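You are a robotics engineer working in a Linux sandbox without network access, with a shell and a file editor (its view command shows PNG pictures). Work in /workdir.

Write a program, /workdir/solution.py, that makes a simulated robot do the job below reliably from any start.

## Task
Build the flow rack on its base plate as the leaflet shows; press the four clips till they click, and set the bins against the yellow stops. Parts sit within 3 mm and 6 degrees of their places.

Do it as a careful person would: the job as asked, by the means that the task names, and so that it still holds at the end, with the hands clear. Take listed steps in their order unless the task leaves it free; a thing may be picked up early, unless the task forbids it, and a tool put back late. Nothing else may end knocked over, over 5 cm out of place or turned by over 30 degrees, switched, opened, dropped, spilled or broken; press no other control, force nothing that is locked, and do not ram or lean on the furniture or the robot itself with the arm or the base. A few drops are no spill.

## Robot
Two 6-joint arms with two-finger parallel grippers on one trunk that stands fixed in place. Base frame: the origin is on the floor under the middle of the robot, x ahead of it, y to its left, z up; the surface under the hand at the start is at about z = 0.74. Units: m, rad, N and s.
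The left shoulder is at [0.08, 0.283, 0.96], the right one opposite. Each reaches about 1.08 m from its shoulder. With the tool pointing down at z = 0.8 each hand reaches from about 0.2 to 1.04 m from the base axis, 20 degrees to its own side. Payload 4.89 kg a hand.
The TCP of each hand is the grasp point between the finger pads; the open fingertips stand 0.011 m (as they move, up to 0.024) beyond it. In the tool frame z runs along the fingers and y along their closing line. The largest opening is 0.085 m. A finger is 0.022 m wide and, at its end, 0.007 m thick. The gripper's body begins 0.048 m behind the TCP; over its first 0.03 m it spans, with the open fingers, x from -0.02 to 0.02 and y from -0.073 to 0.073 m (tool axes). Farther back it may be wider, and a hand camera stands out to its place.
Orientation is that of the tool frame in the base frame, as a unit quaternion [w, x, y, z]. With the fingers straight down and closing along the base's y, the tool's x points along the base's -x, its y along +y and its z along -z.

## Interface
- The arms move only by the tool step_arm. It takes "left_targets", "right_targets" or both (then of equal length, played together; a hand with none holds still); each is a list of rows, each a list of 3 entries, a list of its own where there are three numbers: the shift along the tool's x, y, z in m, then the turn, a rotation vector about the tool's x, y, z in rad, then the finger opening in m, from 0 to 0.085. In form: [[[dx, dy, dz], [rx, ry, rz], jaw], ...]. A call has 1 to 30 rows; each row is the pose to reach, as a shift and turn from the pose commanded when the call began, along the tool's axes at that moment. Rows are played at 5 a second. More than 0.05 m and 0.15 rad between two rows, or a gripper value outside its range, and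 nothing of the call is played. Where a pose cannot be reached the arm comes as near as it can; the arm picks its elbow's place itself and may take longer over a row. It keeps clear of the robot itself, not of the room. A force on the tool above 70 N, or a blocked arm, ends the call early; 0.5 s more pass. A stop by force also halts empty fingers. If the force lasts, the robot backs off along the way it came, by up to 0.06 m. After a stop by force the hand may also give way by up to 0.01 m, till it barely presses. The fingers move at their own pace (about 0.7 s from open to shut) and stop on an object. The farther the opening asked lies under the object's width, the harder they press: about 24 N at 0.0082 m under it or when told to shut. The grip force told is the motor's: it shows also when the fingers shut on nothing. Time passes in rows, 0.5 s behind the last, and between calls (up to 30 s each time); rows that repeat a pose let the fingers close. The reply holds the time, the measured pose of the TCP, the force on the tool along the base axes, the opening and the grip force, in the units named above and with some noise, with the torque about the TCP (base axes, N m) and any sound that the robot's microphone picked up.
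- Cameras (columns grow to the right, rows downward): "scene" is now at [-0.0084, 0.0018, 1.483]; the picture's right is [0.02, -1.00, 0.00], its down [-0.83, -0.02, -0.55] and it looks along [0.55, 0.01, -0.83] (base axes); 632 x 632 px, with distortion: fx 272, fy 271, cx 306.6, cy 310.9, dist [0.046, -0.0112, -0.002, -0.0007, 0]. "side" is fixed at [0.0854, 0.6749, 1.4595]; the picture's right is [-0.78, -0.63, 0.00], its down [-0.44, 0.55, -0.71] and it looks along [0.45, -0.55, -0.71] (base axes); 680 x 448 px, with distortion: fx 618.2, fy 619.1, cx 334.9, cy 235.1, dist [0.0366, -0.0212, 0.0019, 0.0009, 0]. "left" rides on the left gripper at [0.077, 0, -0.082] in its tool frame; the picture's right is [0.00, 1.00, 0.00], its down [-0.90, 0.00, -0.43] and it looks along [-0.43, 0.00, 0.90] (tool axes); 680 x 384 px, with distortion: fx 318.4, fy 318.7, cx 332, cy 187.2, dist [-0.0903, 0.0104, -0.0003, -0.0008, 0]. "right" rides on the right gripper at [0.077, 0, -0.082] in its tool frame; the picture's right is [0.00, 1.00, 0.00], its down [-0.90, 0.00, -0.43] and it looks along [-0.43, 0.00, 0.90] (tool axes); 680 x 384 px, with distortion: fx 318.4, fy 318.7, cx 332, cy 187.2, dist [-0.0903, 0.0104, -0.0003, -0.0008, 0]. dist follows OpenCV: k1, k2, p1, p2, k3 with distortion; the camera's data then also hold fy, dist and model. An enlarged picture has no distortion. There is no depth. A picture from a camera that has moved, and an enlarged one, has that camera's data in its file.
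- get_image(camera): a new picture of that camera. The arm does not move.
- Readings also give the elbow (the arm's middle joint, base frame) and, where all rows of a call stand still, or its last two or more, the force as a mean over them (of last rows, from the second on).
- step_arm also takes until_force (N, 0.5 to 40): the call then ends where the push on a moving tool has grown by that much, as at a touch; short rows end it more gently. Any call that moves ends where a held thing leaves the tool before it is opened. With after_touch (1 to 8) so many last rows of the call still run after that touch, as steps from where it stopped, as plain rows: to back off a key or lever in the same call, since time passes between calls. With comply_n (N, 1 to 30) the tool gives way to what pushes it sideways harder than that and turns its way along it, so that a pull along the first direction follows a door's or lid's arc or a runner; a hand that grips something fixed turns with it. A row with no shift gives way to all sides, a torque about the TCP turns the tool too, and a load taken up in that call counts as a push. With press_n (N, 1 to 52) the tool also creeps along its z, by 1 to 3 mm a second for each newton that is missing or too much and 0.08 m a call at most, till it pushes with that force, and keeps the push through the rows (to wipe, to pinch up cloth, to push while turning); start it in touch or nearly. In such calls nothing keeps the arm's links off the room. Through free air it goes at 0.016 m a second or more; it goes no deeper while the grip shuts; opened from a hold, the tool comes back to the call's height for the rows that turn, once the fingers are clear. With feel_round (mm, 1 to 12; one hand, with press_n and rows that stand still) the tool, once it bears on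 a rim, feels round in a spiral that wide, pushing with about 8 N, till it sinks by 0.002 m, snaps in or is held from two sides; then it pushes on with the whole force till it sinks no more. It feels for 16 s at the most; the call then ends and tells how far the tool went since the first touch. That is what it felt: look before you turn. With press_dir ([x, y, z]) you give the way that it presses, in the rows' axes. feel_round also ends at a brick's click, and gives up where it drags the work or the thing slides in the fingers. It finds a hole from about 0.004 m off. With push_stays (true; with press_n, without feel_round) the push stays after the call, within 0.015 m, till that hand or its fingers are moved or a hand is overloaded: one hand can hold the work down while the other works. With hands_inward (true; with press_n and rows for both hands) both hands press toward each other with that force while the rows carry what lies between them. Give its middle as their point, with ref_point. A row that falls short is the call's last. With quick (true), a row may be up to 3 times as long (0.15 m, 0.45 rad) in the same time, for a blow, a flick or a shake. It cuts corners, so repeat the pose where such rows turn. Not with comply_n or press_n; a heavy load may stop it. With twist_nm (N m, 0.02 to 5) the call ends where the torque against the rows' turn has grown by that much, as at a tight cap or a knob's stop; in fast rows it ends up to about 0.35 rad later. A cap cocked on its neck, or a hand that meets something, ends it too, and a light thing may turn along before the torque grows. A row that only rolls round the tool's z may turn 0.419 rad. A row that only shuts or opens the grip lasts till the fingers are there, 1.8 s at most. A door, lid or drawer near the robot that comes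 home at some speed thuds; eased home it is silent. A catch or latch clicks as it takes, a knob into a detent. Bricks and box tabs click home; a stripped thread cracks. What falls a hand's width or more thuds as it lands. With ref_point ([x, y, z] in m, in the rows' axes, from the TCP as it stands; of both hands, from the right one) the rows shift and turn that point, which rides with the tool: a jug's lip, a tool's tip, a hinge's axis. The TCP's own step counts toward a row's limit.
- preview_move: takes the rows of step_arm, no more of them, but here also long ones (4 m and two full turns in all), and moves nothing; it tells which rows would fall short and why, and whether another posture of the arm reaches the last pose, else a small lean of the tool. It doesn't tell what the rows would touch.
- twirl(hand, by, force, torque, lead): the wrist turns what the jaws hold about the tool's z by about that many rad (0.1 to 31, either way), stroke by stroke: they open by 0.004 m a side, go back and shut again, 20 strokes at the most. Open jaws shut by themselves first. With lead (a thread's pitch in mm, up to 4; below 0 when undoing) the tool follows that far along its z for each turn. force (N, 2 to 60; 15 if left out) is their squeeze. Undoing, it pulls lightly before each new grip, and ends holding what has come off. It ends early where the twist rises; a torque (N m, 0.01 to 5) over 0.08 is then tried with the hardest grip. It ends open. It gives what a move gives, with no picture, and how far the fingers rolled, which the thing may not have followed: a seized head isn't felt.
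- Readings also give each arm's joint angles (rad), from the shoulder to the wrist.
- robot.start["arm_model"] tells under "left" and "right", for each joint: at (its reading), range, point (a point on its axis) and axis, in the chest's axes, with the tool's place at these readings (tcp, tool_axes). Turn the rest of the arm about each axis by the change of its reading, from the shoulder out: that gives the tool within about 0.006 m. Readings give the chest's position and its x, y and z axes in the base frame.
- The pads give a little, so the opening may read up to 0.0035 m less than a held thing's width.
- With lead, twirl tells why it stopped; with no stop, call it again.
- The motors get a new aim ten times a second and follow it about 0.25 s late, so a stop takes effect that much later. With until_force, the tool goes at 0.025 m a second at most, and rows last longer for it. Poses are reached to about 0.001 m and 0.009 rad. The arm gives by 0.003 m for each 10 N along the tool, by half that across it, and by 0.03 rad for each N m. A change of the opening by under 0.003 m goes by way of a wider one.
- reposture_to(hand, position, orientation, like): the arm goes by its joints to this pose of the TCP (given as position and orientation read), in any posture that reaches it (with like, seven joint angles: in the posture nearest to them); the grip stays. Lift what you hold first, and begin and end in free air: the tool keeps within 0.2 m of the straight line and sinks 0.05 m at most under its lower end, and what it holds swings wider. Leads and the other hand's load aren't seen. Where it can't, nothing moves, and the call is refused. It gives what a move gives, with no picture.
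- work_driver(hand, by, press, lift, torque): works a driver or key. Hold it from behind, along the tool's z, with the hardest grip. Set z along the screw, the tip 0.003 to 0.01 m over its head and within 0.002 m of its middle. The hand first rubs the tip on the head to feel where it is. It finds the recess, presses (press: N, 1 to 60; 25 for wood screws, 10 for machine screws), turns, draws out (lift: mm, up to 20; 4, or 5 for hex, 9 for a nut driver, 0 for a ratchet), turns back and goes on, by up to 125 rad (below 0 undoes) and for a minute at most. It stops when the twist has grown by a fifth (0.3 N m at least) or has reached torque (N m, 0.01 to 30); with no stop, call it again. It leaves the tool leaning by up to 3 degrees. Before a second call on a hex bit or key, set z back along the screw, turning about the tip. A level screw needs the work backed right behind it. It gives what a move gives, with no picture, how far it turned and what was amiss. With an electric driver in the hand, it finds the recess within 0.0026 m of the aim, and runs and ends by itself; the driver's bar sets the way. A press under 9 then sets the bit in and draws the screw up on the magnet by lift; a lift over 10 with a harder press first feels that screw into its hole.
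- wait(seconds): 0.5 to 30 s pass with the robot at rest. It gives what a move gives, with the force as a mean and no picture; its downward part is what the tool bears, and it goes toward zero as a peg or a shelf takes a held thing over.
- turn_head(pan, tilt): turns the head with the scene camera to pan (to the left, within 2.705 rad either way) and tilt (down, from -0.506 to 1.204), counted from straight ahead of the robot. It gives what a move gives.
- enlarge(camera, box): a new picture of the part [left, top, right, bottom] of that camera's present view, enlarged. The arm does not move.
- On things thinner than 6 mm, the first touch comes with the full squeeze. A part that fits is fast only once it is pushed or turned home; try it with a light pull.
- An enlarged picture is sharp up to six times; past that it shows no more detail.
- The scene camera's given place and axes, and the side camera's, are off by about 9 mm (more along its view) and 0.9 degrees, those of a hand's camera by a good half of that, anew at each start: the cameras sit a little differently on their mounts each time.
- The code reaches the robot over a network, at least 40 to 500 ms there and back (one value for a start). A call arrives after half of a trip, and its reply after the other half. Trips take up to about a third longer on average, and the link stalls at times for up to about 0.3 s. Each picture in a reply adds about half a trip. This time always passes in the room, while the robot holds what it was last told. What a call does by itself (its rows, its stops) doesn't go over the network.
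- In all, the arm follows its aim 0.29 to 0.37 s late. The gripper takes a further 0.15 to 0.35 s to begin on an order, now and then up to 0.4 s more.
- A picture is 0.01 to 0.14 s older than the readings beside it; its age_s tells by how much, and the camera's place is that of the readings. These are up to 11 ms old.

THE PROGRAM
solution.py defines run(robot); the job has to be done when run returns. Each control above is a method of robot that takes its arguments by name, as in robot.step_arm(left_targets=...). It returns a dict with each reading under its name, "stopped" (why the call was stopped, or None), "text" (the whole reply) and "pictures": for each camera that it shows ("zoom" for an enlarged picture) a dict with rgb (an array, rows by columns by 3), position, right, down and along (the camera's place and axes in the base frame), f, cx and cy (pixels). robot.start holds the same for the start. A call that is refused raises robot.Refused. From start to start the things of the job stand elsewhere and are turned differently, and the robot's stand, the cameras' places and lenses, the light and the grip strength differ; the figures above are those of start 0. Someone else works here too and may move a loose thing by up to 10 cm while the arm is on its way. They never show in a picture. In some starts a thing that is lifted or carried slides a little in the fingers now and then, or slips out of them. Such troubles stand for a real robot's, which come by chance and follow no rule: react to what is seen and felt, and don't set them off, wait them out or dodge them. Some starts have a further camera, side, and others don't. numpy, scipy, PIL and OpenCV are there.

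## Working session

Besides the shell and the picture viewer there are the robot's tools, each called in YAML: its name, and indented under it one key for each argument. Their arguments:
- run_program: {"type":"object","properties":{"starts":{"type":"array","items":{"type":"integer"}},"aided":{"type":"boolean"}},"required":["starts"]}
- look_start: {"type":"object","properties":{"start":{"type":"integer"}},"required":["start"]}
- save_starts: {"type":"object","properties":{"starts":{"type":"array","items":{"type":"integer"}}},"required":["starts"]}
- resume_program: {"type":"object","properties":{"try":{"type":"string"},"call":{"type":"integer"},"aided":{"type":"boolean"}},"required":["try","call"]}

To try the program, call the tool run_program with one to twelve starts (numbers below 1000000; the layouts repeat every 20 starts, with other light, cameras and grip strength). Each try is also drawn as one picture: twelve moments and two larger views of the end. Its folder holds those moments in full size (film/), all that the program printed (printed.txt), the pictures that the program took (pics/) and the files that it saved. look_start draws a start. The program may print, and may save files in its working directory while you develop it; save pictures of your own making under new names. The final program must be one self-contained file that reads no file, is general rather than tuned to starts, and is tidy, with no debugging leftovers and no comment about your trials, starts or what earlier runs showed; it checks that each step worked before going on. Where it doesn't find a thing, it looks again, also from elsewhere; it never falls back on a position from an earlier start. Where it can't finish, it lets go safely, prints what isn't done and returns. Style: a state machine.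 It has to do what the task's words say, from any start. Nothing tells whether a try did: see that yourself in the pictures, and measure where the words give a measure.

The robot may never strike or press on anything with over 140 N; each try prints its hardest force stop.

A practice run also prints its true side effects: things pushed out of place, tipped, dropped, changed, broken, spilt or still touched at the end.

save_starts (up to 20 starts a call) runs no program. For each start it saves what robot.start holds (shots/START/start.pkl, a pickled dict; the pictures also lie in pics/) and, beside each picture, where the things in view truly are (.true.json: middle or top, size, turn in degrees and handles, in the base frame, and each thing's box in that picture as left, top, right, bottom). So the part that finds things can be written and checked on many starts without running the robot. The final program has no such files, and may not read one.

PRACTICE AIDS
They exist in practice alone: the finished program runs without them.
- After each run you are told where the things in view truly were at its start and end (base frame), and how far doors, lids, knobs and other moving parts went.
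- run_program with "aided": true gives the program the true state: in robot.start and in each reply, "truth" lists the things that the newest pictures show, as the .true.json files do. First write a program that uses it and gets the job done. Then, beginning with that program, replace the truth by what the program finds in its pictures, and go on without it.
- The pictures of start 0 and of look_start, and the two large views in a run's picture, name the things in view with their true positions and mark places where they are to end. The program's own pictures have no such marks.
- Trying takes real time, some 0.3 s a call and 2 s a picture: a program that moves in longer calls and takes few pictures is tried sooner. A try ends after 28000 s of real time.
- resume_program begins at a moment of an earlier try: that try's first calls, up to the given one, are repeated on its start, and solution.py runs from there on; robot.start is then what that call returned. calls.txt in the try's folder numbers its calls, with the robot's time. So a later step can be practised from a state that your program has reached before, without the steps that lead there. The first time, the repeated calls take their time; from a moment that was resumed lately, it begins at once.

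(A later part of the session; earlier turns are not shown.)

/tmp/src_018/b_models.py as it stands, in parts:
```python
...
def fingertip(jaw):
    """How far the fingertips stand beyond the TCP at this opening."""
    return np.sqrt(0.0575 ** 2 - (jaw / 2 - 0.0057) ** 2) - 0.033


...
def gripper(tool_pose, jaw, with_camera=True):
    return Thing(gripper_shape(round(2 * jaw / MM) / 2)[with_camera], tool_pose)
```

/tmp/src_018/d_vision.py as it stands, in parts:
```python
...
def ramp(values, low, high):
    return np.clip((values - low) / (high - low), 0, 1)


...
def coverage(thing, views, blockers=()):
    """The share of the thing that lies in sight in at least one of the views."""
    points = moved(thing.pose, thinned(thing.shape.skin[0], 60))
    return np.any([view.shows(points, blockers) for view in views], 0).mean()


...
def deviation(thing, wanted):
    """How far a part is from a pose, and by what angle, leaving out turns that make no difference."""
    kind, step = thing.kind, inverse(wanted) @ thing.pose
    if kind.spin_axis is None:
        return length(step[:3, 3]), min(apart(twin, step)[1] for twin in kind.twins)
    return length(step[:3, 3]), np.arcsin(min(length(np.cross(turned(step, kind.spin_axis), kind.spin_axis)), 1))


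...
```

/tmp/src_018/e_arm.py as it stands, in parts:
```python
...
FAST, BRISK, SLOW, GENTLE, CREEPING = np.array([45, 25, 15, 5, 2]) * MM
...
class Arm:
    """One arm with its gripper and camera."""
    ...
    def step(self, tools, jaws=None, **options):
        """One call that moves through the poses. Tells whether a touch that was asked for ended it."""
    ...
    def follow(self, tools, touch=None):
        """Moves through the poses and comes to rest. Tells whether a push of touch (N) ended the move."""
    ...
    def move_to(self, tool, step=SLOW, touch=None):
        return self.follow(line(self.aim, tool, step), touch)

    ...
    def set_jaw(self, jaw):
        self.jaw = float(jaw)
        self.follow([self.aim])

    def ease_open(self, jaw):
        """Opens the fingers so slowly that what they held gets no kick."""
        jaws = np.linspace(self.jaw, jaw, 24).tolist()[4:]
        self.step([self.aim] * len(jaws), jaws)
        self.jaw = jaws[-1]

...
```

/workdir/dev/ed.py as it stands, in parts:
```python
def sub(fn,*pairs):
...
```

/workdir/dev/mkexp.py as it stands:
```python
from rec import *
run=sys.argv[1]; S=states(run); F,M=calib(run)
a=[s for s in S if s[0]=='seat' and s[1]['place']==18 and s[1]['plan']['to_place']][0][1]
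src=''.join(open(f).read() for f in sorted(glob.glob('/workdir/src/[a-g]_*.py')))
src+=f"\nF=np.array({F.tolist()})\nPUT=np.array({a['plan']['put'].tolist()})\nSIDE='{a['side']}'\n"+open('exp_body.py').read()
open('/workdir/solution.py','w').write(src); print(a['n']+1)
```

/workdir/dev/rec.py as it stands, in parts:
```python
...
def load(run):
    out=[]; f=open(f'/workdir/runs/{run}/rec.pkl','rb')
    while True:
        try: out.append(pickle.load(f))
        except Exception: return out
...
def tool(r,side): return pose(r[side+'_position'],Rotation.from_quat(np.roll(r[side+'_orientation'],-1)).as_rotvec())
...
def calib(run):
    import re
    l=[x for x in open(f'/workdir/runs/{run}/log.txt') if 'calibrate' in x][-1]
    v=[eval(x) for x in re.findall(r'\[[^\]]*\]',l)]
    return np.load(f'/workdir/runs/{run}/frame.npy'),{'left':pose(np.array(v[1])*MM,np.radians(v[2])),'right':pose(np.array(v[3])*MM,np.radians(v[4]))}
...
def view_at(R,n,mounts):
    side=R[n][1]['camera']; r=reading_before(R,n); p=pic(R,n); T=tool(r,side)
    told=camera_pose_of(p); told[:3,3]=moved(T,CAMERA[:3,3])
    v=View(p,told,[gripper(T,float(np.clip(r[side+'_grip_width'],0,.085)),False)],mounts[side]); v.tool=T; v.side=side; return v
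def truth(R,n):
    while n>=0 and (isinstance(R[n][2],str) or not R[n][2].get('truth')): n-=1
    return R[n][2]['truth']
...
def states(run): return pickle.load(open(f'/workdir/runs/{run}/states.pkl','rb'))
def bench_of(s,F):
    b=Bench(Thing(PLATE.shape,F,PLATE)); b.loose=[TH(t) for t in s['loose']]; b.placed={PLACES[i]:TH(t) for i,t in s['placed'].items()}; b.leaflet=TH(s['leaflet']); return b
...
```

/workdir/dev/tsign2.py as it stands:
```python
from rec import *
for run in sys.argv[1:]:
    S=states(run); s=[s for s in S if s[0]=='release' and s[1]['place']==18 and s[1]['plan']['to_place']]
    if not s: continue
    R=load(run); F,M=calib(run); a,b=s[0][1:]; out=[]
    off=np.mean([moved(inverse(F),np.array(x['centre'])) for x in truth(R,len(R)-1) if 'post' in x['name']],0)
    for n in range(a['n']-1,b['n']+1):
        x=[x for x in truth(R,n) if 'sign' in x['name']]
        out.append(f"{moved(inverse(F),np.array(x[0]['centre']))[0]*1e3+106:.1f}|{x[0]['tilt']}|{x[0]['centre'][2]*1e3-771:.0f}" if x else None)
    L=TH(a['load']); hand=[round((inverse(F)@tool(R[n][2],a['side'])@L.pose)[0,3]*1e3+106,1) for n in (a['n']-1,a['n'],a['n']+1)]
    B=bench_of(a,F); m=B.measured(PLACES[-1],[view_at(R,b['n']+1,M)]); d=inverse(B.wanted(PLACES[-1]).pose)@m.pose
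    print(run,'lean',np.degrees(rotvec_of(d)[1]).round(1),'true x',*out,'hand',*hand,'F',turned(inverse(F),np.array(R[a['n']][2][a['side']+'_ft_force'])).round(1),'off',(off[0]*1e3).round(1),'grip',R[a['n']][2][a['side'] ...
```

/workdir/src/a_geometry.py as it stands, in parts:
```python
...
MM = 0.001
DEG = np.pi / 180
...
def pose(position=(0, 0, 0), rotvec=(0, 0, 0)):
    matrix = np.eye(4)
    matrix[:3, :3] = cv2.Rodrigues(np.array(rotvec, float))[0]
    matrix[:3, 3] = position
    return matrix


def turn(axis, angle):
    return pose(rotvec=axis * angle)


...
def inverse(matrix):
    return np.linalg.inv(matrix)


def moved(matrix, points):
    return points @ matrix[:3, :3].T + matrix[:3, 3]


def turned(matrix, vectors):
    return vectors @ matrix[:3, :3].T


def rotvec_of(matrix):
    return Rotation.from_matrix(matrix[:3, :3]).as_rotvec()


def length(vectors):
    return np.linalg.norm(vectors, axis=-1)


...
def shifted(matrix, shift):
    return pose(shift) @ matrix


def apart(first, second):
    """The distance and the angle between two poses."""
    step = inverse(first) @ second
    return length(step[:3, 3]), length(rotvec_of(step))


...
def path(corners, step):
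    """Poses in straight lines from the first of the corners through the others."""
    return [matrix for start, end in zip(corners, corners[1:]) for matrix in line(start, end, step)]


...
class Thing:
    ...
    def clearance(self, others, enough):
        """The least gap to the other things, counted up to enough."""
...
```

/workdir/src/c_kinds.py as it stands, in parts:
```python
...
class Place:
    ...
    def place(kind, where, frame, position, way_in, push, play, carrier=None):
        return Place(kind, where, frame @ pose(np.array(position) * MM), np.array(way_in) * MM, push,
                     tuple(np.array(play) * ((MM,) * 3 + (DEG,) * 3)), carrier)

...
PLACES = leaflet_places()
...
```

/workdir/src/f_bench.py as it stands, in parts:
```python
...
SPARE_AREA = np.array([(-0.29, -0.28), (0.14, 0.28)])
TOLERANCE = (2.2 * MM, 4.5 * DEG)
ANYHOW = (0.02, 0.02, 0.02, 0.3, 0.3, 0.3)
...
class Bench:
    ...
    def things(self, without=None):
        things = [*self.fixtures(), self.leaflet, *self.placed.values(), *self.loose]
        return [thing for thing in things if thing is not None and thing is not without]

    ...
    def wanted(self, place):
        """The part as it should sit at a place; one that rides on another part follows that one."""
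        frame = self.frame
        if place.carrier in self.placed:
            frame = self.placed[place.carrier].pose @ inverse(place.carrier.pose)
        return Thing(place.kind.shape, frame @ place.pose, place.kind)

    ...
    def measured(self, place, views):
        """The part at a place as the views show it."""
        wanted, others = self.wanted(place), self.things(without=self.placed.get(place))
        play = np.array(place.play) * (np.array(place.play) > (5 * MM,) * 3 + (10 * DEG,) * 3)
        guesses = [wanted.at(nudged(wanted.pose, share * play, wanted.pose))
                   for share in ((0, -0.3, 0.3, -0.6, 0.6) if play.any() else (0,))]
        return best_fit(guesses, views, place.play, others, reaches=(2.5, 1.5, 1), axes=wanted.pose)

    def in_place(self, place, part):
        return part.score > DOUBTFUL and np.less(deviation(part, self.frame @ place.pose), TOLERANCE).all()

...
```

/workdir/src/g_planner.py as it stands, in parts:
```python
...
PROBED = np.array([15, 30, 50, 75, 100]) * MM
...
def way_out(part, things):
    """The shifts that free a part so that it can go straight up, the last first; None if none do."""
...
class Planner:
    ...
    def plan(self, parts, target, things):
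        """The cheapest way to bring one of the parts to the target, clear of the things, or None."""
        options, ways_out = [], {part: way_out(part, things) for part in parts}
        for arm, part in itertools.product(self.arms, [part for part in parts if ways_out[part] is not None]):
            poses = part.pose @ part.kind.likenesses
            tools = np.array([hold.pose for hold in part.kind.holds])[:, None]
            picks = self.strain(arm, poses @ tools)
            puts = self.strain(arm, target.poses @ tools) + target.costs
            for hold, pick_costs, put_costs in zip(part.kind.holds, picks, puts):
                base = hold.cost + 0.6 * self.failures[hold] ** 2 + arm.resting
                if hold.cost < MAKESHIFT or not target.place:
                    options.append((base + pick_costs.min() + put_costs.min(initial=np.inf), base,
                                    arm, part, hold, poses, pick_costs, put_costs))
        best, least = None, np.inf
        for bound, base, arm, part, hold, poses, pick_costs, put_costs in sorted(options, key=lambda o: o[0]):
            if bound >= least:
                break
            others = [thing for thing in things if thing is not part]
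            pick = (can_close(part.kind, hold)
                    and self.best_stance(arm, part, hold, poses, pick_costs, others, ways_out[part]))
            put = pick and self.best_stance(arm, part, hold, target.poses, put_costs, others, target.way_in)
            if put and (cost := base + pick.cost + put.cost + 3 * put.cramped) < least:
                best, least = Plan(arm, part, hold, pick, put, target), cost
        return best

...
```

run_program:
  starts: [140,141,142,143,144,145,146,147]
  aided: true

```text
start 140: the program ran to its end; ended at 1138 s after 526 calls; force stops 0; side effects: none; picture: runs/031_start140/film.png
truly, at the start (base frame, m): long cream post middle [0.382, -0.1, 0.787], turned -172.0 degrees; black pipe saddle middle [0.314, 0.142, 0.762], turned -69.0 degrees; long cream post middle [0.348, -0.227, 0.787], turned -42.0 degrees; black pipe saddle middle [0.303, -0.019, 0.762], turned -150.0 degrees; short blue post middle [0.38, 0.189, 0.775], turned -172.0 degrees; black pipe saddle middle [0.315, 0.242, 0.762], turned -165.0 degrees; short blue post middle [0.381, -0.03, 0.775], turned -91.0 degrees; black pipe saddle middle [0.307, -0.12, 0.762], turned -66.0 degrees; grey pipe rail middle [0.56, 0.125, 0.762], turned 125.0 degrees; grey pipe rail middle [0.536, -0.1, 0.76], turned 0.0 degrees; white glide track middle [0.539, 0.293, 0.759], turned -94.0 degrees; small red bin middle [0.396, 0.288, 0.761], turned 1.0 degrees; white glide track middle [0.668, -0.184, 0.759], turned 100.0 degrees; small yellow bin middle [0.431, -0.21, 0.761], turned -120.0 degrees; green sign middle [0.306, 0.06, 0.766], turned -90.0 degrees; steel pipe clip middle [0.4, 0.123, 0.753], turned -87.0 degrees
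truly, at the end (base frame, m): long cream post middle [0.611, 0.145, 0.795], turned -145.0 degrees; black pipe saddle middle [0.611, 0.146, 0.845], turned -90.0 degrees; long cream post middle [0.611, -0.025, 0.795], turned -22.0 degrees; black pipe saddle middle [0.481, 0.145, 0.82], turned 90.0 degrees; short blue post middle [0.481, -0.025, 0.783], turned 172.0 degrees; black pipe saddle middle [0.481, -0.025, 0.82], turned 90.0 degrees; short blue post middle [0.481, 0.145, 0.783], turned -86.0 degrees; black pipe saddle middle [0.611, -0.025, 0.845], turned -90.0 degrees; grey pipe rail middle [0.612, 0.061, 0.861], turned 90.0 degrees; grey pipe rail middle [0.482, 0.061, 0.836], turned 90.0 degrees; white glide track middle [0.544, 0.023, 0.862], turned -90.0 degrees; small red bin middle [0.488, 0.096, 0.876], turned -90.0 degrees; white glide track middle [0.544, 0.096, 0.862], turned -90.0 degrees; small yellow bin middle [0.488, 0.024, 0.876], turned -90.0 degrees; green sign middle [0.441, 0.06, 0.771], turned 90.0 degrees; steel pipe clip middle [0.481, -0.025, 0.841], turned 90.0 degrees
sign (front slot): not seen in its place
sign (front slot), grasp: stopped in row 3 (left hand): the held thing left the tool; the commanded pose is now the measured one
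The flow rack is built.

start 141: the program ran to its end; ended at 997 s after 451 calls; force stops 0; side effects: none; picture: runs/031_start141/film.png
truly, at the start (base frame, m): long cream post middle [0.66, 0.144, 0.787], turned -78.0 degrees; black pipe saddle middle [0.666, -0.049, 0.762], turned -95.0 degrees; long cream post middle [0.918, -0.199, 0.787], turned -117.0 degrees; black pipe saddle middle [0.714, -0.175, 0.762], turned 9.0 degrees; short blue post middle [0.398, 0.105, 0.775], turned -10.0 degrees; black pipe saddle middle [0.478, 0.024, 0.762], turned -91.0 degrees; short blue post middle [0.575, 0.119, 0.775], turned 34.0 degrees; black pipe saddle middle [0.734, -0.093, 0.762], turned 105.0 degrees; grey pipe rail middle [0.768, 0.089, 0.762], turned 65.0 degrees; grey pipe rail middle [0.874, -0.045, 0.76], turned 45.0 degrees; white glide track middle [0.601, 0.262, 0.759], turned -43.0 degrees; small red bin middle [0.5, 0.152, 0.761], turned 36.0 degrees; white glide track middle [0.928, -0.097, 0.759], turned -42.0 degrees; small yellow bin middle [0.836, -0.231, 0.761], turned 139.0 degrees; green sign middle [0.598, -0.095, 0.766], turned -45.0 degrees; steel pipe clip middle [0.555, -0.017, 0.753], turned 134.0 degrees
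truly, at the end (base frame, m): long cream post middle [0.754, 0.181, 0.795], turned -81.0 degrees; black pipe saddle middle [0.874, 0.06, 0.845], turned 135.0 degrees; long cream post middle [0.874, 0.061, 0.795], turned -130.0 degrees; black pipe saddle middle [0.662, 0.089, 0.82], turned -45.0 degrees; short blue post middle [0.782, -0.031, 0.783], turned -35.0 degrees; black pipe saddle middle [0.754, 0.181, 0.845], turned -45.0 degrees; short blue post middle [0.662, 0.089, 0.783], turned 32.0 degrees; black pipe saddle middle [0.782, -0.031, 0.82], turned -45.0 degrees; grey pipe rail middle [0.814, 0.121, 0.861], turned -45.0 degrees; grey pipe rail middle [0.723, 0.029, 0.836], turned 135.0 degrees; white glide track middle [0.74, 0.099, 0.862], turned -45.0 degrees; small red bin middle [0.701, 0.059, 0.876], turned -45.0 degrees; white glide track middle [0.791, 0.047, 0.862], turned -45.0 degrees; small yellow bin middle [0.752, 0.008, 0.876], turned -45.0 degrees; green sign middle [0.692, 0.0, 0.771], turned 135.0 degrees; steel pipe clip middle [0.874, 0.06, 0.866], turned -45.0 degrees
clip (front left), grasp: the fingers closed to 31 mm
The flow rack is built.

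start 142: the program ran to its end; ended at 889 s after 414 calls; force stops 0; side effects: none; picture: runs/031_start142/film.png
truly, at the start (base frame, m): long cream post middle [0.5, -0.119, 0.787], turned 31.0 degrees; black pipe saddle middle [0.519, 0.036, 0.762], turned 119.0 degrees; long cream post middle [0.403, 0.012, 0.787], turned 44.0 degrees; black pipe saddle middle [0.594, -0.175, 0.762], turned -56.0 degrees; short blue post middle [0.481, 0.076, 0.775], turned -55.0 degrees; black pipe saddle middle [0.344, 0.086, 0.762], turned -43.0 degrees; short blue post middle [0.595, -0.082, 0.775], turned -28.0 degrees; black pipe saddle middle [0.639, -0.223, 0.762], turned 106.0 degrees; grey pipe rail middle [0.542, 0.216, 0.76], turned 45.0 degrees; grey pipe rail middle [0.716, 0.071, 0.762], turned 107.0 degrees; white glide track middle [0.512, 0.309, 0.759], turned -37.0 degrees; small red bin middle [0.389, 0.169, 0.761], turned 42.0 degrees; white glide track middle [0.877, -0.057, 0.759], turned -33.0 degrees; small yellow bin middle [0.691, -0.137, 0.761], turned 75.0 degrees; green sign middle [0.492, -0.059, 0.766], turned -45.0 degrees; steel pipe clip middle [0.483, -0.003, 0.753], turned -135.0 degrees
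truly, at the end (base frame, m): long cream post middle [0.768, 0.096, 0.795], turned 66.0 degrees; black pipe saddle middle [0.556, 0.125, 0.82], turned 135.0 degrees; long cream post middle [0.648, 0.216, 0.795], turned 80.0 degrees; black pipe saddle middle [0.768, 0.096, 0.845], turned -45.0 degrees; short blue post middle [0.676, 0.004, 0.783], turned -64.0 degrees; black pipe saddle middle [0.648, 0.216, 0.845], turned -45.0 degrees; short blue post middle [0.556, 0.124, 0.783], turned -8.0 degrees; black pipe saddle middle [0.676, 0.005, 0.82], turned 135.0 degrees; grey pipe rail middle [0.618, 0.064, 0.836], turned 135.0 degrees; grey pipe rail middle [0.708, 0.156, 0.861], turned 135.0 degrees; white glide track middle [0.635, 0.133, 0.862], turned -45.0 degrees; small red bin middle [0.595, 0.094, 0.876], turned -45.0 degrees; white glide track middle [0.686, 0.083, 0.862], turned -45.0 degrees; small yellow bin middle [0.647, 0.043, 0.876], turned -45.0 degrees; green sign middle [0.587, 0.035, 0.771], turned 135.0 degrees; steel pipe clip middle [0.556, 0.125, 0.841], turned 135.0 degrees
saddle (front left), grasp: the fingers closed to 30 mm
The flow rack is built.

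start 143: the program ran to its end; ended at 932 s after 398 calls; force stops 0; side effects: none; picture: runs/031_start143/film.png
truly, at the start (base frame, m): long cream post middle [0.474, -0.004, 0.787], turned -90.0 degrees; black pipe saddle middle [0.427, -0.135, 0.762], turned -43.0 degrees; long cream post middle [0.57, -0.134, 0.787], turned 168.0 degrees; black pipe saddle middle [0.534, -0.288, 0.762], turned 114.0 degrees; short blue post middle [0.481, -0.089, 0.775], turned 116.0 degrees; black pipe saddle middle [0.371, -0.085, 0.762], turned -164.0 degrees; short blue post middle [0.435, -0.202, 0.775], turned 140.0 degrees; black pipe saddle middle [0.663, -0.289, 0.762], turned -8.0 degrees; grey pipe rail middle [0.684, -0.018, 0.762], turned 138.0 degrees; grey pipe rail middle [0.768, -0.151, 0.76], turned 45.0 degrees; white glide track middle [0.504, 0.148, 0.759], turned -51.0 degrees; small red bin middle [0.395, 0.047, 0.761], turned 50.0 degrees; white glide track middle [0.907, -0.13, 0.759], turned -43.0 degrees; small yellow bin middle [0.796, -0.268, 0.761], turned 41.0 degrees; green sign middle [0.492, -0.201, 0.766], turned -45.0 degrees; steel pipe clip middle [0.603, -0.243, 0.753], turned 146.0 degrees
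truly, at the end (base frame, m): long cream post middle [0.768, -0.045, 0.795], turned -108.0 degrees; black pipe saddle middle [0.556, -0.016, 0.82], turned -45.0 degrees; long cream post middle [0.648, 0.075, 0.795], turned 176.0 degrees; black pipe saddle middle [0.677, -0.137, 0.82], turned 135.0 degrees; short blue post middle [0.556, -0.017, 0.783], turned 120.0 degrees; black pipe saddle middle [0.768, -0.045, 0.845], turned 135.0 degrees; short blue post middle [0.676, -0.137, 0.783], turned 148.0 degrees; black pipe saddle middle [0.648, 0.075, 0.845], turned -45.0 degrees; grey pipe rail middle [0.708, 0.015, 0.861], turned 135.0 degrees; grey pipe rail middle [0.616, -0.077, 0.836], turned 135.0 degrees; white glide track middle [0.633, -0.007, 0.862], turned -45.0 degrees; small red bin middle [0.594, -0.046, 0.876], turned -46.0 degrees; white glide track middle [0.685, -0.059, 0.862], turned -45.0 degrees; small yellow bin middle [0.646, -0.098, 0.876], turned -45.0 degrees; green sign middle [0.587, -0.106, 0.771], turned 135.0 degrees; steel pipe clip middle [0.768, -0.045, 0.866], turned 135.0 degrees
sign (front slot): the sign is not seen where it was
The flow rack is built.

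start 144: the program ran to its end; ended at 930 s after 437 calls; force stops 0; side effects: none; picture: runs/031_start144/film.png
truly, at the start (base frame, m): long cream post middle [0.628, -0.224, 0.787], turned -85.0 degrees; black pipe saddle middle [0.443, -0.047, 0.762], turned -36.0 degrees; long cream post middle [0.673, -0.424, 0.787], turned 108.0 degrees; black pipe saddle middle [0.546, -0.275, 0.762], turned -19.0 degrees; short blue post middle [0.503, -0.075, 0.775], turned -179.0 degrees; black pipe saddle middle [0.411, -0.103, 0.762], turned -41.0 degrees; short blue post middle [0.817, -0.311, 0.775], turned -73.0 degrees; black pipe saddle middle [0.601, -0.308, 0.762], turned -39.0 degrees; grey pipe rail middle [0.542, 0.075, 0.76], turned 45.0 degrees; grey pipe rail middle [0.768, -0.151, 0.76], turned 45.0 degrees; white glide track middle [0.525, 0.162, 0.759], turned -39.0 degrees; small red bin middle [0.386, 0.015, 0.761], turned 51.0 degrees; white glide track middle [0.892, -0.173, 0.759], turned 121.0 degrees; small yellow bin middle [0.736, -0.321, 0.761], turned 55.0 degrees; green sign middle [0.492, -0.201, 0.766], turned -45.0 degrees; steel pipe clip middle [0.531, -0.13, 0.753], turned -37.0 degrees
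truly, at the end (base frame, m): long cream post middle [0.768, -0.045, 0.795], turned -79.0 degrees; black pipe saddle middle [0.556, -0.016, 0.82], turned -45.0 degrees; long cream post middle [0.648, 0.075, 0.795], turned 157.0 degrees; black pipe saddle middle [0.768, -0.045, 0.845], turned -45.0 degrees; short blue post middle [0.676, -0.137, 0.783], turned 172.0 degrees; black pipe saddle middle [0.676, -0.137, 0.82], turned -45.0 degrees; short blue post middle [0.556, -0.017, 0.783], turned -42.0 degrees; black pipe saddle middle [0.648, 0.075, 0.845], turned -45.0 degrees; grey pipe rail middle [0.617, -0.077, 0.836], turned 135.0 degrees; grey pipe rail middle [0.708, 0.015, 0.861], turned 135.0 degrees; white glide track middle [0.635, -0.008, 0.862], turned -45.0 degrees; small red bin middle [0.595, -0.047, 0.876], turned -45.0 degrees; white glide track middle [0.686, -0.058, 0.862], turned -45.0 degrees; small yellow bin middle [0.647, -0.097, 0.876], turned -45.0 degrees; green sign middle [0.587, -0.105, 0.771], turned 135.0 degrees; steel pipe clip middle [0.676, -0.137, 0.841], turned -45.0 degrees
saddle (back left), grasp: the fingers closed to 31 mm
sign (front slot): not seen in its place
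The flow rack is built.

start 145: the program ran to its end; ended at 859 s after 388 calls; force stops 0; side effects: none; picture: runs/031_start145/film.png
truly, at the start (base frame, m): long cream post middle [0.331, -0.19, 0.787], turned 97.0 degrees; black pipe saddle middle [0.263, -0.242, 0.762], turned -4.0 degrees; long cream post middle [0.323, -0.531, 0.787], turned -89.0 degrees; black pipe saddle middle [0.233, -0.421, 0.762], turned -11.0 degrees; short blue post middle [0.358, -0.249, 0.775], turned -28.0 degrees; black pipe saddle middle [0.264, -0.182, 0.762], turned -79.0 degrees; short blue post middle [0.356, -0.444, 0.775], turned -92.0 degrees; black pipe saddle middle [0.255, -0.519, 0.762], turned -62.0 degrees; grey pipe rail middle [0.478, -0.257, 0.762], turned -56.0 degrees; grey pipe rail middle [0.486, -0.5, 0.76], turned 0.0 degrees; white glide track middle [0.504, -0.1, 0.759], turned 83.0 degrees; small red bin middle [0.349, -0.096, 0.761], turned -6.0 degrees; white glide track middle [0.489, -0.575, 0.759], turned -89.0 degrees; small yellow bin middle [0.331, -0.62, 0.761], turned 0.0 degrees; green sign middle [0.256, -0.34, 0.766], turned -90.0 degrees; steel pipe clip middle [0.315, -0.308, 0.753], turned -78.0 degrees
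truly, at the end (base frame, m): long cream post middle [0.561, -0.255, 0.795], turned 86.0 degrees; black pipe saddle middle [0.561, -0.425, 0.845], turned -90.0 degrees; long cream post middle [0.561, -0.425, 0.795], turned -58.0 degrees; black pipe saddle middle [0.431, -0.425, 0.82], turned -90.0 degrees; short blue post middle [0.431, -0.255, 0.783], turned -26.0 degrees; black pipe saddle middle [0.561, -0.255, 0.845], turned -90.0 degrees; short blue post middle [0.431, -0.425, 0.783], turned -62.0 degrees; black pipe saddle middle [0.431, -0.255, 0.82], turned 90.0 degrees; grey pipe rail middle [0.431, -0.341, 0.836], turned 90.0 degrees; grey pipe rail middle [0.561, -0.339, 0.861], turned 90.0 degrees; white glide track middle [0.493, -0.376, 0.862], turned -90.0 degrees; small red bin middle [0.438, -0.304, 0.876], turned -89.0 degrees; white glide track middle [0.493, -0.303, 0.862], turned -90.0 degrees; small yellow bin middle [0.438, -0.374, 0.876], turned -90.0 degrees; green sign middle [0.39, -0.34, 0.771], turned 90.0 degrees; steel pipe clip middle [0.561, -0.425, 0.866], turned -90.0 degrees
The flow rack is built.

start 146: the program ran to its end; ended at 933 s after 447 calls; force stops 0; side effects: none; picture: runs/031_start146/film.png
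truly, at the start (base frame, m): long cream post middle [0.49, -0.041, 0.787], turned 31.0 degrees; black pipe saddle middle [0.464, 0.058, 0.762], turned -25.0 degrees; long cream post middle [0.735, -0.044, 0.787], turned -90.0 degrees; black pipe saddle middle [0.665, -0.026, 0.762], turned -55.0 degrees; short blue post middle [0.518, 0.099, 0.775], turned 47.0 degrees; black pipe saddle middle [0.406, 0.085, 0.762], turned -48.0 degrees; short blue post middle [0.645, -0.155, 0.775], turned 150.0 degrees; black pipe saddle middle [0.745, -0.12, 0.762], turned 34.0 degrees; grey pipe rail middle [0.577, 0.252, 0.76], turned 45.0 degrees; grey pipe rail middle [0.7, 0.119, 0.762], turned -52.0 degrees; white glide track middle [0.511, 0.327, 0.759], turned -47.0 degrees; small red bin middle [0.447, 0.163, 0.761], turned 50.0 degrees; white glide track middle [0.862, -0.047, 0.759], turned -64.0 degrees; small yellow bin middle [0.767, -0.197, 0.761], turned -31.0 degrees; green sign middle [0.527, -0.024, 0.766], turned -45.0 degrees; steel pipe clip middle [0.544, 0.034, 0.753], turned -108.0 degrees
truly, at the end (base frame, m): long cream post middle [0.683, 0.252, 0.795], turned 67.0 degrees; black pipe saddle middle [0.683, 0.251, 0.845], turned -45.0 degrees; long cream post middle [0.803, 0.132, 0.795], turned -79.0 degrees; black pipe saddle middle [0.591, 0.16, 0.82], turned -45.0 degrees; short blue post middle [0.591, 0.16, 0.783], turned 50.0 degrees; black pipe saddle middle [0.804, 0.131, 0.845], turned -45.0 degrees; short blue post middle [0.712, 0.04, 0.783], turned 168.0 degrees; black pipe saddle middle [0.712, 0.04, 0.82], turned 135.0 degrees; grey pipe rail middle [0.652, 0.099, 0.836], turned 135.0 degrees; grey pipe rail middle [0.743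, 0.191, 0.861], turned -45.0 degrees; white glide track middle [0.67, 0.169, 0.862], turned -45.0 degrees; small red bin middle [0.631, 0.13, 0.876], turned -46.0 degrees; white glide track middle [0.721, 0.118, 0.862], turned -45.0 degrees; small yellow bin middle [0.682, 0.078, 0.876], turned -45.0 degrees; green sign middle [0.622, 0.07, 0.771], turned 135.0 degrees; steel pipe clip middle [0.591, 0.16, 0.841], turned -45.0 degrees
clip (back left), grasp: the fingers closed to 30 mm
sign (front slot): not seen in its place
The flow rack is built.

start 147: the program ran to its end; ended at 841 s after 411 calls; force stops 0; side effects: none; picture: runs/031_start147/film.png
truly, at the start (base frame, m): long cream post middle [0.474, 0.17, 0.787], turned -41.0 degrees; black pipe saddle middle [0.443, 0.027, 0.762], turned -10.0 degrees; long cream post middle [0.693, -0.077, 0.787], turned -106.0 degrees; black pipe saddle middle [0.574, -0.1, 0.762], turned -172.0 degrees; short blue post middle [0.628, -0.066, 0.775], turned -143.0 degrees; black pipe saddle middle [0.416, 0.093, 0.762], turned -60.0 degrees; short blue post middle [0.486, -0.037, 0.775], turned 75.0 degrees; black pipe saddle middle [0.647, -0.139, 0.762], turned -169.0 degrees; grey pipe rail middle [0.671, 0.202, 0.762], turned 136.0 degrees; grey pipe rail middle [0.803, 0.025, 0.76], turned 45.0 degrees; white glide track middle [0.501, 0.304, 0.759], turned -51.0 degrees; small red bin middle [0.392, 0.2, 0.761], turned 56.0 degrees; white glide track middle [0.874, -0.046, 0.759], turned 121.0 degrees; small yellow bin middle [0.786, -0.164, 0.761], turned 35.0 degrees; green sign middle [0.527, -0.024, 0.766], turned -45.0 degrees; steel pipe clip middle [0.501, 0.072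, 0.753], turned -61.0 degrees
truly, at the end (base frame, m): long cream post middle [0.683, 0.252, 0.795], turned -28.0 degrees; black pipe saddle middle [0.683, 0.251, 0.845], turned -45.0 degrees; long cream post middle [0.803, 0.131, 0.795], turned -86.0 degrees; black pipe saddle middle [0.591, 0.16, 0.82], turned 135.0 degrees; short blue post middle [0.591, 0.16, 0.783], turned -132.0 degrees; black pipe saddle middle [0.803, 0.131, 0.845], turned -45.0 degrees; short blue post middle [0.711, 0.04, 0.783], turned 62.0 degrees; black pipe saddle middle [0.712, 0.04, 0.82], turned 135.0 degrees; grey pipe rail middle [0.743, 0.191, 0.861], turned -45.0 degrees; grey pipe rail middle [0.652, 0.099, 0.836], turned 135.0 degrees; white glide track middle [0.669, 0.169, 0.862], turned -45.0 degrees; small red bin middle [0.629, 0.13, 0.876], turned -45.0 degrees; white glide track middle [0.72, 0.118, 0.862], turned -45.0 degrees; small yellow bin middle [0.681, 0.079, 0.876], turned -45.0 degrees; green sign middle [0.621, 0.071, 0.771], turned 135.0 degrees; steel pipe clip middle [0.683, 0.251, 0.866], turned -45.0 degrees
sign (front slot): not seen in its place
The flow rack is built.
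```

```bash
cd /workdir/dev; export OMP_NUM_THREADS=1; RS=$(cd ../runs; ls -d 031_*); python3 tsign2.py $RS | cut -c5-; grep -A40 "choose   sign" ../runs/031_start140/log.txt | cut -c1-175 | sed -n 8,42p
```

```text
start140 lean 5.0 true x -0.4|0|0 0.6|0|2 1.6|5|0 1.6|5|0 hand -0.8 -0.7 0.4 F [-3.3  0.6  0.2] off -0.4 grip 20.6
start141 lean -0.8 true x 0.2|0|0 0.2|0|1 0.2|0|0 0.2|0|0 hand 1.3 1.0 1.2 F [7.9 0.3 1.2] off 1.0 grip 25.8
start142 lean -0.7 true x 0.4|0|0 0.4|0|0 -0.3|0|0 -0.3|0|0 hand -0.4 -0.3 0.2 F [0.2 0.1 1.8] off -0.2 grip 29.8
start143 lean -0.1 true x 0.3|0|0 0.3|0|0 0.3|0|0 0.3|0|0 hand 0.4 0.2 0.1 F [-0.1  0.1  0.6] off 0.4 grip 34.4
start144 lean -3.4 true x -0.4|0|0 -0.4|0|0 -1.8|6|0 -1.8|6|0 hand -0.2 -0.2 0.1 F [-0.3  0.   0.2] off -0.3 grip 21.9
start145 lean -0.0 true x 0.6|0|0 0.6|0|0 0.6|0|0 0.6|0|0 hand 0.9 0.7 0.7 F [ 5.2 -0.7  0.5] off 0.6 grip 34.2
start146 lean 5.7 true x 0.3|0|0 -0.4|0|0 2.4|6|0 2.4|6|0 hand 0.2 0.1 -0.0 F [ 0.2 -0.5  0.2] off 0.5 grip 26.5
start147 lean 5.3 true x -0.7|0|0 -0.7|0|0 1.5|5|0 1.5|5|0 hand 0.4 0.2 0.3 F [ 0.3 -0.1  0.1] off -0.1 grip 41.7
#432    908+10  c0.7  verify   >CHOOSE s0.76 [1.6, -0.5, 0.0] [0.0, 4.3, -0.1]
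#440    918+0   c0.0  choose   None >INSPECT 
#453   examine sign s0.87 OK s0.87 [442.0, 59.5, 770.9] up [-0.09, 0.0, 1.0]
#440    918+23  c6.1  inspect  >CHOOSE cre0.87/0.4 cre0.89/0.7 blu0.89/0.3 blu0.88/0.6 sad0.83/0.4 sad0.84/0.3 sad0.82/0.4 sad0.77/0.1 rai0.85/0.8 rai0.86/0.9 cli0.00/0.0 cli0
#453    941+0   c0.4  choose   sign (front slot) left sign at [442.0, 59.5, 770.9] -> sign (front slot) h4.0 w70 tilt 40/45 gap 6.0/6.0
#455    941+12  c0.1  approach s0.87->0.84 [-0.9, -0.1, 0.0]
#458    954+9   c0.0  grasp    >!!Halted: stopped in row 3 (left hand): the held thing left the tool; the commanded pose is now the measured one w58.4
#461    963+3   c0.0  recover  
#473   examine sign s0.65 no s0.36 [441.5, 55.9, 793.3] up [0.36, 0.38, 0.85]
#479   examine sign s0.77 no s0.07 [255.2, -37.0, 786.7] up [-0.03, 0.01, 1.0]
#490   examine sign s0.47 OK s0.84 [442.0, 60.7, 771.4] up [0.09, -0.01, 1.0]
#463    966+102 c36.8 search   >CHOOSE lack [] 
#497   1068+0   c0.4  choose   sign (front slot) right sign at [442.0, 60.7, 771.4] -> sign (front slot) h4.0 w70 tilt 40/45 gap 6.0/6.0
#499   1068+10  c0.1  approach s0.84->0.85 [-0.3, -0.3, 0.0]
#502   1077+9   c0.0  grasp    w70.0
#505   1086+4   c0.1  carry    
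#507   1090+0   c0.5  align    inhand [0.6, 0.0, 0.8] [-0.0, 1.8, 0.2] s0.86
#508   1090+9   c0.0  seat     off [0.3, -0.2, 0.3] [0.1, 0.1, -0.0] F[-1.0, -0.6, 0.9] click False
#511   1100+8   c0.0  release  >VERIFY 
#513   1108+0   c0.1  verify   >CHOOSE s0.89 [0.7, -0.3, 0.0] [-0.0, 2.5, -0.1]
#514   1108+0   c0.0  choose   None >INSPECT 
#514   1108+18  c1.1  inspect  cre0.87/0.4 cre0.89/0.7 blu0.89/0.3 blu0.88/0.6 sad0.83/0.4 sad0.84/0.3 sad0.82/0.4 sad0.77/0.1 rai0.85/0.8 rai0.86/0.9 cli0.00/0.0 cli0.00/0.0 
#523   1126+12  c0.0  withdraw 
```

```bash
cd /workdir/dev && export OMP_NUM_THREADS=1; cat > tsign4.py <<'EOF'
from rec import *
run,n=sys.argv[1],int(sys.argv[2])
R=load(run); S=states(run); F,M=calib(run)
nm,a,b=[s for s in S if s[0]=='choose' and s[1]['n']==n][0]
bench=bench_of(a,F); W=bench.wanted(PLACES[18]); others=bench.things(without=bench.loose[0])
for cam in (1,-1):
  for depth in (8,2):
    out=[]
    for t in range(15,66,5):
        along=turned(turn(Y,-t*DEG),-Z); closing=cam*Y; tool=pose((np.array([0,0,8])+depth*along)*MM-fingertip(.07)*along); tool[:3,:3]=np.column_stack([np.cross(closing,along),closing,along])
        T=W.pose@tool; way=turned(W.pose,PLACES[18].way_in)
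        out.append(f"{t}:"+'/'.join(f"{x*1e3:.0f}" for x in (gripper(T,.082).clearance(others,.02),min(gripper(shifted(T,s),.07).clearance(others,.02) for s in way),min(gripper(shifted(T,r*Z),.07).clearance(others,.02) for r in PROBED))))
    print('camera toward',np.sign(tool[0,0]),'depth',depth,*out)
EOF
python3 tsign4.py 031_start140 453
```

```text
camera toward -1.0 depth 8 15:-1/1/-2 20:-1/5/-2 25:2/12/-2 30:9/16/-2 35:8/19/-2 40:8/20/-2 45:7/20/-2 50:7/20/-2 55:3/20/-2 60:-3/10/-2 65:-3/-1/-3
camera toward -1.0 depth 2 15:-1/4/-2 20:-1/9/-2 25:8/14/-2 30:14/18/-2 35:13/19/-2 40:13/20/-2 45:12/20/-2 50:11/20/-1 55:7/20/-1 60:-3/13/-0 65:-3/1/-1
camera toward 1.0 depth 8 15:-1/3/-2 20:-1/8/-2 25:-0/13/-2 30:4/16/-2 35:8/19/-2 40:8/20/-2 45:7/20/-2 50:7/20/-2 55:7/20/-2 60:7/20/-2 65:6/20/-2
camera toward 1.0 depth 2 15:-1/4/-2 20:-0/9/-2 25:5/14/-2 30:10/18/-2 35:13/19/-2 40:13/20/-2 45:12/20/-2 50:11/20/-1 55:10/20/-1 60:10/20/-0 65:9/20/0
```

```bash
cd /workdir/dev && export OMP_NUM_THREADS=1; cat > /tmp/e.py <<'EOF'
import sys; sys.path.insert(0,'/workdir/dev')
from ed import sub
sub('g_planner.py',
'''        """The cheapest way to bring one of the parts to the target, clear of the things, or None."""
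        options, ways_out = [], {part: way_out(part, things) for part in parts}
''',
'''        """The cheapest way to bring one of the parts to the target, clear of the things, or None.

        A part that sits badly in its place comes out the way it went in.
        """
        options, ways_out = [], {}
        for part in parts:
            sits_badly = target.place and apart(part.pose, target.poses[0])[0] < 10 * MM
            ways_out[part] = tuple(target.way_in) if sits_badly else way_out(part, things)
''')
EOF
python3 /tmp/e.py; python3 tsign3.py 031_start140 453 | tail -1;  python3 tsign3.py 027_start64 544 | tail -1; cat > tsign5.py <<'EOF'
from rec import *
for run in sys.argv[1:]:
    S=states(run); R=load(run); F,M=calib(run); P=PLACES[18]
    for k,(nm,a,b) in enumerate(S):
        if (nm=='verify' and a['place']==18) or nm=='inspect':
            B=bench_of(a,F); B.placed.pop(P,None); V=[view_at(R,n,M) for n in range(a['n']+1,b['n']+1) if R[n][0]=='enlarge']
            x=[x for x in truth(R,b['n']) if 'sign' in x['name']]
            def f(v):
                m=B.measured(P,v); d=inverse(B.wanted(P).pose)@m.pose
                return f"{np.degrees(rotvec_of(d)[1]):.1f}deg {d[0,3]*1e3:.1f}mm s{m.score:.2f} c{coverage(m,v,B.things()):.1f}"
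            print(run[9:],nm[:3],'true',x and x[0]['tilt'],'|',*([f(V[:1]),'|',len(V)>1 and f(V)] if nm=='verify' else [f(V[:2])]))
EOF
python3 tsign5.py $(cd ../runs; ls -d 031_* 030_start1[23][278])
```

```text
('left', 1.5, np.float64(24.768518660976326), np.float64(29.999999999999993), np.float64(0.006), np.float64(0.006))
('right', 0.0, np.float64(35.710321032706155), np.float64(29.999999999999993), np.float64(0.006), np.float64(0.006))
122 ver true 3 | -3.9deg -1.0mm s0.86 c0.8 | False
122 ins true 3 | -3.1deg -1.2mm s0.90 c0.8
128 ver true 4 | -4.0deg -1.3mm s0.87 c0.8 | False
128 ins true 4 | 8.5deg 3.8mm s0.02 c0.2
137 ver true 6 | -5.6deg -0.8mm s0.87 c0.8 | -5.8deg -0.9mm s0.85 c0.8
137 ver true 2 | -2.1deg 0.4mm s0.88 c0.8 | False
137 ins true 2 | -2.7deg -0.6mm s0.82 c0.8
138 ver true 4 | 3.6deg 1.9mm s0.82 c0.8 | False
138 ins true 4 | 3.7deg 1.1mm s0.81 c0.8
140 ver true 5 | 5.0deg 1.0mm s0.87 c0.8 | 4.6deg 1.4mm s0.78 c0.8
140 ins true 5 | 6.6deg 1.1mm s0.79 c0.8
140 ver true 3 | 2.5deg 0.7mm s0.89 c0.8 | False
140 ins true 3 | 2.8deg 0.7mm s0.85 c0.8
141 ver true 0 | -0.8deg 0.3mm s0.87 c0.8 | False
141 ins true 0 | 8.1deg 3.6mm s0.03 c0.2
142 ver true 0 | -0.7deg -0.1mm s0.88 c0.8 | False
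142 ins true 0 | 1.7deg -0.3mm s0.70 c0.8
143 ver true 0 | -0.1deg 0.4mm s0.89 c0.8 | False
143 ins true 0 | -0.9deg 0.5mm s0.54 c0.0
144 ver true 6 | -3.4deg -2.7mm s0.81 c0.8 | -3.3deg -2.7mm s0.84 c0.8
144 ver true 2 | 1.6deg 0.5mm s0.89 c0.8 | False
144 ins true 2 | -8.1deg -3.3mm s0.63 c0.8
145 ver true 0 | -0.0deg -0.1mm s0.88 c0.8 | False
145 ins true 0 | 0.0deg -0.7mm s0.88 c0.8
146 ver true 6 | 5.7deg 2.0mm s0.89 c0.8 | 5.3deg 2.1mm s0.70 c0.8
146 ver true 2 | -1.9deg -0.6mm s0.89 c0.8 | False
146 ins true 2 | -1.9deg -0.8mm s0.63 c0.8
147 ver true 5 | 5.3deg 1.9mm s0.88 c0.8 | 5.2deg 1.9mm s0.83 c0.8
147 ver true 2 | -1.4deg 0.0mm s0.87 c0.8 | False
147 ins true 2 | 9.5deg 3.5mm s0.05 c0.3
```

```bash
cd /workdir/dev && export OMP_NUM_THREADS=1; cat > /tmp/e.py <<'EOF'
import sys; sys.path.insert(0,'/workdir/dev')
from ed import sub
sub('f_bench.py','TOLERANCE = (2.2 * MM, 4.5 * DEG)','TOLERANCE = np.array([2.25 * MM, 5.3 * DEG])',
'np.less(deviation(part, self.frame @ place.pose), TOLERANCE).all()','length(deviation(part, self.frame @ place.pose) / TOLERANCE) < 1')
EOF
python3 /tmp/e.py; cat > exp_body.py <<'EOF'
def run(robot):
    arm=Arm(robot,SIDE); arm.jaw=.058; rng=np.random.default_rng(3); res={}
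    foot=F@pose((-.106,0,.013))
    def state():
        x=[x for x in arm.reply['truth'] if 'sign' in x['name']][0]
        p=moved(inverse(foot),np.array(x['centre'])); return x['tilt']*(1 if p[0]>0.0003 else -1),p
    lean=lambda T,d:foot@turn(Y,d*DEG)@inverse(foot)@T
    robot.get_image(camera=SIDE); arm.set_jaw(.058)
    def rows(jaws,tools=None): arm.step(tools or [arm.aim]*len(jaws),jaws); arm.jaw=jaws[-1]
    for rep in range(16):
        e=turned(F,np.append(rng.uniform(-.5,.5,2)*MM,0))
        for v in ('+.4 ease','-.6 ease','+1.5 ease','+.4 light ease','-.6 light direct','0 follow','0 light follow'):
            T=shifted(PUT,e)
            arm.move_to(shifted(T,.017*Z))
            for k in range(4):
                arm.move_to(shifted(arm.aim,(T[2,3]-.018-arm.aim[2,3])*Z),CREEPING,touch=11)
                if arm.pose[2,3]-T[2,3]<.003: break
            h=arm.pose[2,3]-T[2,3]
            if 'light' in v: arm.set_jaw(.0675)
            arm.follow(path([arm.aim,shifted(T,(h+.002)*Z),shifted(T,(h+float(v.split()[0])*MM)*Z)],CREEPING/2))
            t0=state()[0]
            if 'ease' in v: arm.ease_open(.082)
            elif 'follow' in v:
                J=np.linspace(arm.jaw,.082,24).tolist()[4:]
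                rows(J,[arm.aim@pose(ramp(j,.064,.072)*.001*Z) for j in J])
            else: arm.set_jaw(.082)
            t,p=state(); res.setdefault(v,[]).append(f'{"!"*int(h>.003)}{f"{t0}>" if abs(t0)>1 else ""}{t}')
            off=turned(F,np.array([0,p[1],0]))
            arm.move_to(shifted(lean(PUT,t*.95*(abs(t)>1)),off)); arm.set_jaw(.058)
            arm.move_to(shifted(arm.aim,.016*Z),GENTLE)
    for v in res: print(v,':',*res[v])
EOF
python3 mkexp.py 031_start146
```

```text
402
```

resume_program:
  try: "031_start146"
  call: 402
  aided: true

```text
start 146: the program ran to its end; ended at 2803 s after 844 calls; force stops 0; side effects: fr sign is still touched; picture: runs/032_start146/film.png
truly, at the start (base frame, m): long cream post middle [0.49, -0.041, 0.787], turned 31.0 degrees; black pipe saddle middle [0.464, 0.058, 0.762], turned -25.0 degrees; long cream post middle [0.735, -0.044, 0.787], turned -90.0 degrees; black pipe saddle middle [0.665, -0.026, 0.762], turned -55.0 degrees; short blue post middle [0.518, 0.099, 0.775], turned 47.0 degrees; black pipe saddle middle [0.406, 0.085, 0.762], turned -48.0 degrees; short blue post middle [0.645, -0.155, 0.775], turned 150.0 degrees; black pipe saddle middle [0.745, -0.12, 0.762], turned 34.0 degrees; grey pipe rail middle [0.577, 0.252, 0.76], turned 45.0 degrees; grey pipe rail middle [0.7, 0.119, 0.762], turned -52.0 degrees; white glide track middle [0.511, 0.327, 0.759], turned -47.0 degrees; small red bin middle [0.447, 0.163, 0.761], turned 50.0 degrees; white glide track middle [0.862, -0.047, 0.759], turned -64.0 degrees; small yellow bin middle [0.767, -0.197, 0.761], turned -31.0 degrees; green sign middle [0.527, -0.024, 0.766], turned -45.0 degrees; steel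 pipe clip middle [0.544, 0.034, 0.753], turned -108.0 degrees
truly, at the end (base frame, m): long cream post middle [0.683, 0.252, 0.795], turned 67.0 degrees; black pipe saddle middle [0.683, 0.251, 0.845], turned -45.0 degrees; long cream post middle [0.803, 0.132, 0.795], turned -79.0 degrees; black pipe saddle middle [0.591, 0.16, 0.82], turned -45.0 degrees; short blue post middle [0.591, 0.16, 0.783], turned 50.0 degrees; black pipe saddle middle [0.804, 0.131, 0.845], turned -45.0 degrees; short blue post middle [0.712, 0.04, 0.783], turned 168.0 degrees; black pipe saddle middle [0.712, 0.04, 0.82], turned 135.0 degrees; grey pipe rail middle [0.652, 0.099, 0.836], turned 135.0 degrees; grey pipe rail middle [0.743, 0.191, 0.861], turned -45.0 degrees; white glide track middle [0.67, 0.169, 0.862], turned -45.0 degrees; small red bin middle [0.631, 0.13, 0.876], turned -46.0 degrees; white glide track middle [0.721, 0.118, 0.862], turned -45.0 degrees; small yellow bin middle [0.682, 0.078, 0.876], turned -45.0 degrees; green sign middle [0.622, 0.07, 0.787], turned 135.0 degrees; steel pipe clip middle [0.591, 0.16, 0.841], turned -45.0 degrees
+.4 ease : 0 0 -5 0 0 0 0 0 5 0 2>0 0 !6 4 0 0
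-.6 ease : 0 -3 5 5 0 -2 0 -5 0 0 0 -4 0 -2>6 0 0
+1.5 ease : 0 -6 -2 5 2 6 0 6 5 0 0 0 -4 -4 0 0
+.4 light ease : -5 2>2 -1 0 5>6 -4>-5 0 -5>-6 -2 -2 0 -4>-5 2>2 2>3 2 0
-.6 light direct : -2 0 0 -2>-3 0 3>3 0 6>6 3>3 4>4 -2 -6 0 6 2>0 !-4
0 follow : 0 0 -4 1 0 0 0 -3 5 3 0 -3 4 4 -2 -2
0 light follow : -2>-2 -3>-3 -2>-2 -2>4 0 !0 2>3 0 2>-3 2>2 0 -2>-3 0 0 0 -3
```

```bash
cd /workdir/dev && export OMP_NUM_THREADS=1; python3 - <<'EOF'
s=open('exp_body.py').read()
s=s.replace("('+.4 ease','-.6 ease','+1.5 ease','+.4 light ease','-.6 light direct','0 follow','0 light follow')","('0 follow 1','0 light follow 1','+.5 follow 1.5','+.5 down 1.5','+.5 light down 1.5','+.4 ease')").replace('range(16)','range(24)').replace('default_rng(3)','default_rng(4)')
s=s.replace("elif 'follow' in v:","elif 'follow' in v or 'down' in v:").replace("rows(J,[arm.aim@pose(ramp(j,.064,.072)*.001*Z) for j in J])","w=arm.aim[:3,2] if 'follow' in v else -Z; rows(J,[shifted(arm.aim,ramp(j,.064,.072)*float(v.split()[-1])*MM*w) for j in J])")
open('exp_body.py','w').write(s)
EOF
python3 mkexp.py 031_start147
```

```text
366
```

resume_program:
  try: "031_start147"
  call: 366
  aided: true

```text
start 147: the program ran to its end; ended at 3263 s after 1060 calls; force stops 0; side effects: fr sign is still touched; picture: runs/033_start147/film.png
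truly, at the start (base frame, m): long cream post middle [0.474, 0.17, 0.787], turned -41.0 degrees; black pipe saddle middle [0.443, 0.027, 0.762], turned -10.0 degrees; long cream post middle [0.693, -0.077, 0.787], turned -106.0 degrees; black pipe saddle middle [0.574, -0.1, 0.762], turned -172.0 degrees; short blue post middle [0.628, -0.066, 0.775], turned -143.0 degrees; black pipe saddle middle [0.416, 0.093, 0.762], turned -60.0 degrees; short blue post middle [0.486, -0.037, 0.775], turned 75.0 degrees; black pipe saddle middle [0.647, -0.139, 0.762], turned -169.0 degrees; grey pipe rail middle [0.671, 0.202, 0.762], turned 136.0 degrees; grey pipe rail middle [0.803, 0.025, 0.76], turned 45.0 degrees; white glide track middle [0.501, 0.304, 0.759], turned -51.0 degrees; small red bin middle [0.392, 0.2, 0.761], turned 56.0 degrees; white glide track middle [0.874, -0.046, 0.759], turned 121.0 degrees; small yellow bin middle [0.786, -0.164, 0.761], turned 35.0 degrees; green sign middle [0.527, -0.024, 0.766], turned -45.0 degrees; steel pipe clip middle [0.501, 0.072, 0.753], turned -61.0 degrees
truly, at the end (base frame, m): long cream post middle [0.683, 0.252, 0.795], turned -28.0 degrees; black pipe saddle middle [0.683, 0.251, 0.845], turned -45.0 degrees; long cream post middle [0.803, 0.131, 0.795], turned -86.0 degrees; black pipe saddle middle [0.592, 0.16, 0.82], turned 135.0 degrees; short blue post middle [0.591, 0.16, 0.783], turned -132.0 degrees; black pipe saddle middle [0.803, 0.131, 0.845], turned -45.0 degrees; short blue post middle [0.711, 0.04, 0.783], turned 62.0 degrees; black pipe saddle middle [0.712, 0.04, 0.82], turned 135.0 degrees; grey pipe rail middle [0.743, 0.191, 0.861], turned -45.0 degrees; grey pipe rail middle [0.652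, 0.1, 0.836], turned 135.0 degrees; white glide track middle [0.669, 0.169, 0.862], turned -45.0 degrees; small red bin middle [0.629, 0.13, 0.876], turned -45.0 degrees; white glide track middle [0.72, 0.118, 0.862], turned -45.0 degrees; small yellow bin middle [0.681, 0.08, 0.876], turned -46.0 degrees; green sign middle [0.622, 0.072, 0.787], turned 135.0 degrees; steel pipe clip middle [0.683, 0.251, 0.866], turned -45.0 degrees
0 follow 1 : 0 0 5 6 0 0 5 -6 3 0 6 -4 4 0 0 0 -2>0 -6 0 -4 -3 6 0 4
0 light follow 1 : 7>5 -2 5 -1 0 5>5 -3>-3 0 0 -2>0 4 0 2>3 0 0 2>0 8>6 0 -6 0 2>4 -1 0 -3
+.5 follow 1.5 : -2 2 -3 -5 6 -1 0 0 6 0 2>4 4 2 -4 0 0 3 -2 2 4 0 0 2 -5
+.5 down 1.5 : -5 0 -5 0 0 0 0 0 -6 -6 5 2>2 0 0 0 -2 -6 0 -4 3 0 0 0 6
+.5 light down 1.5 : 0 -2 -4 0 8>0 2>3 0 4>4 7>6 9>-6 2>0 0 0 0 -4>-4 2>2 -2 0 3>3 4>4 2 2>0 5 -6>-6
+.4 ease : -4 6 -5 0 0 4 0 0 0 5 5 0 -4 -2 0 2>2 -4 0 -2 4 0 -2 -6 0
```

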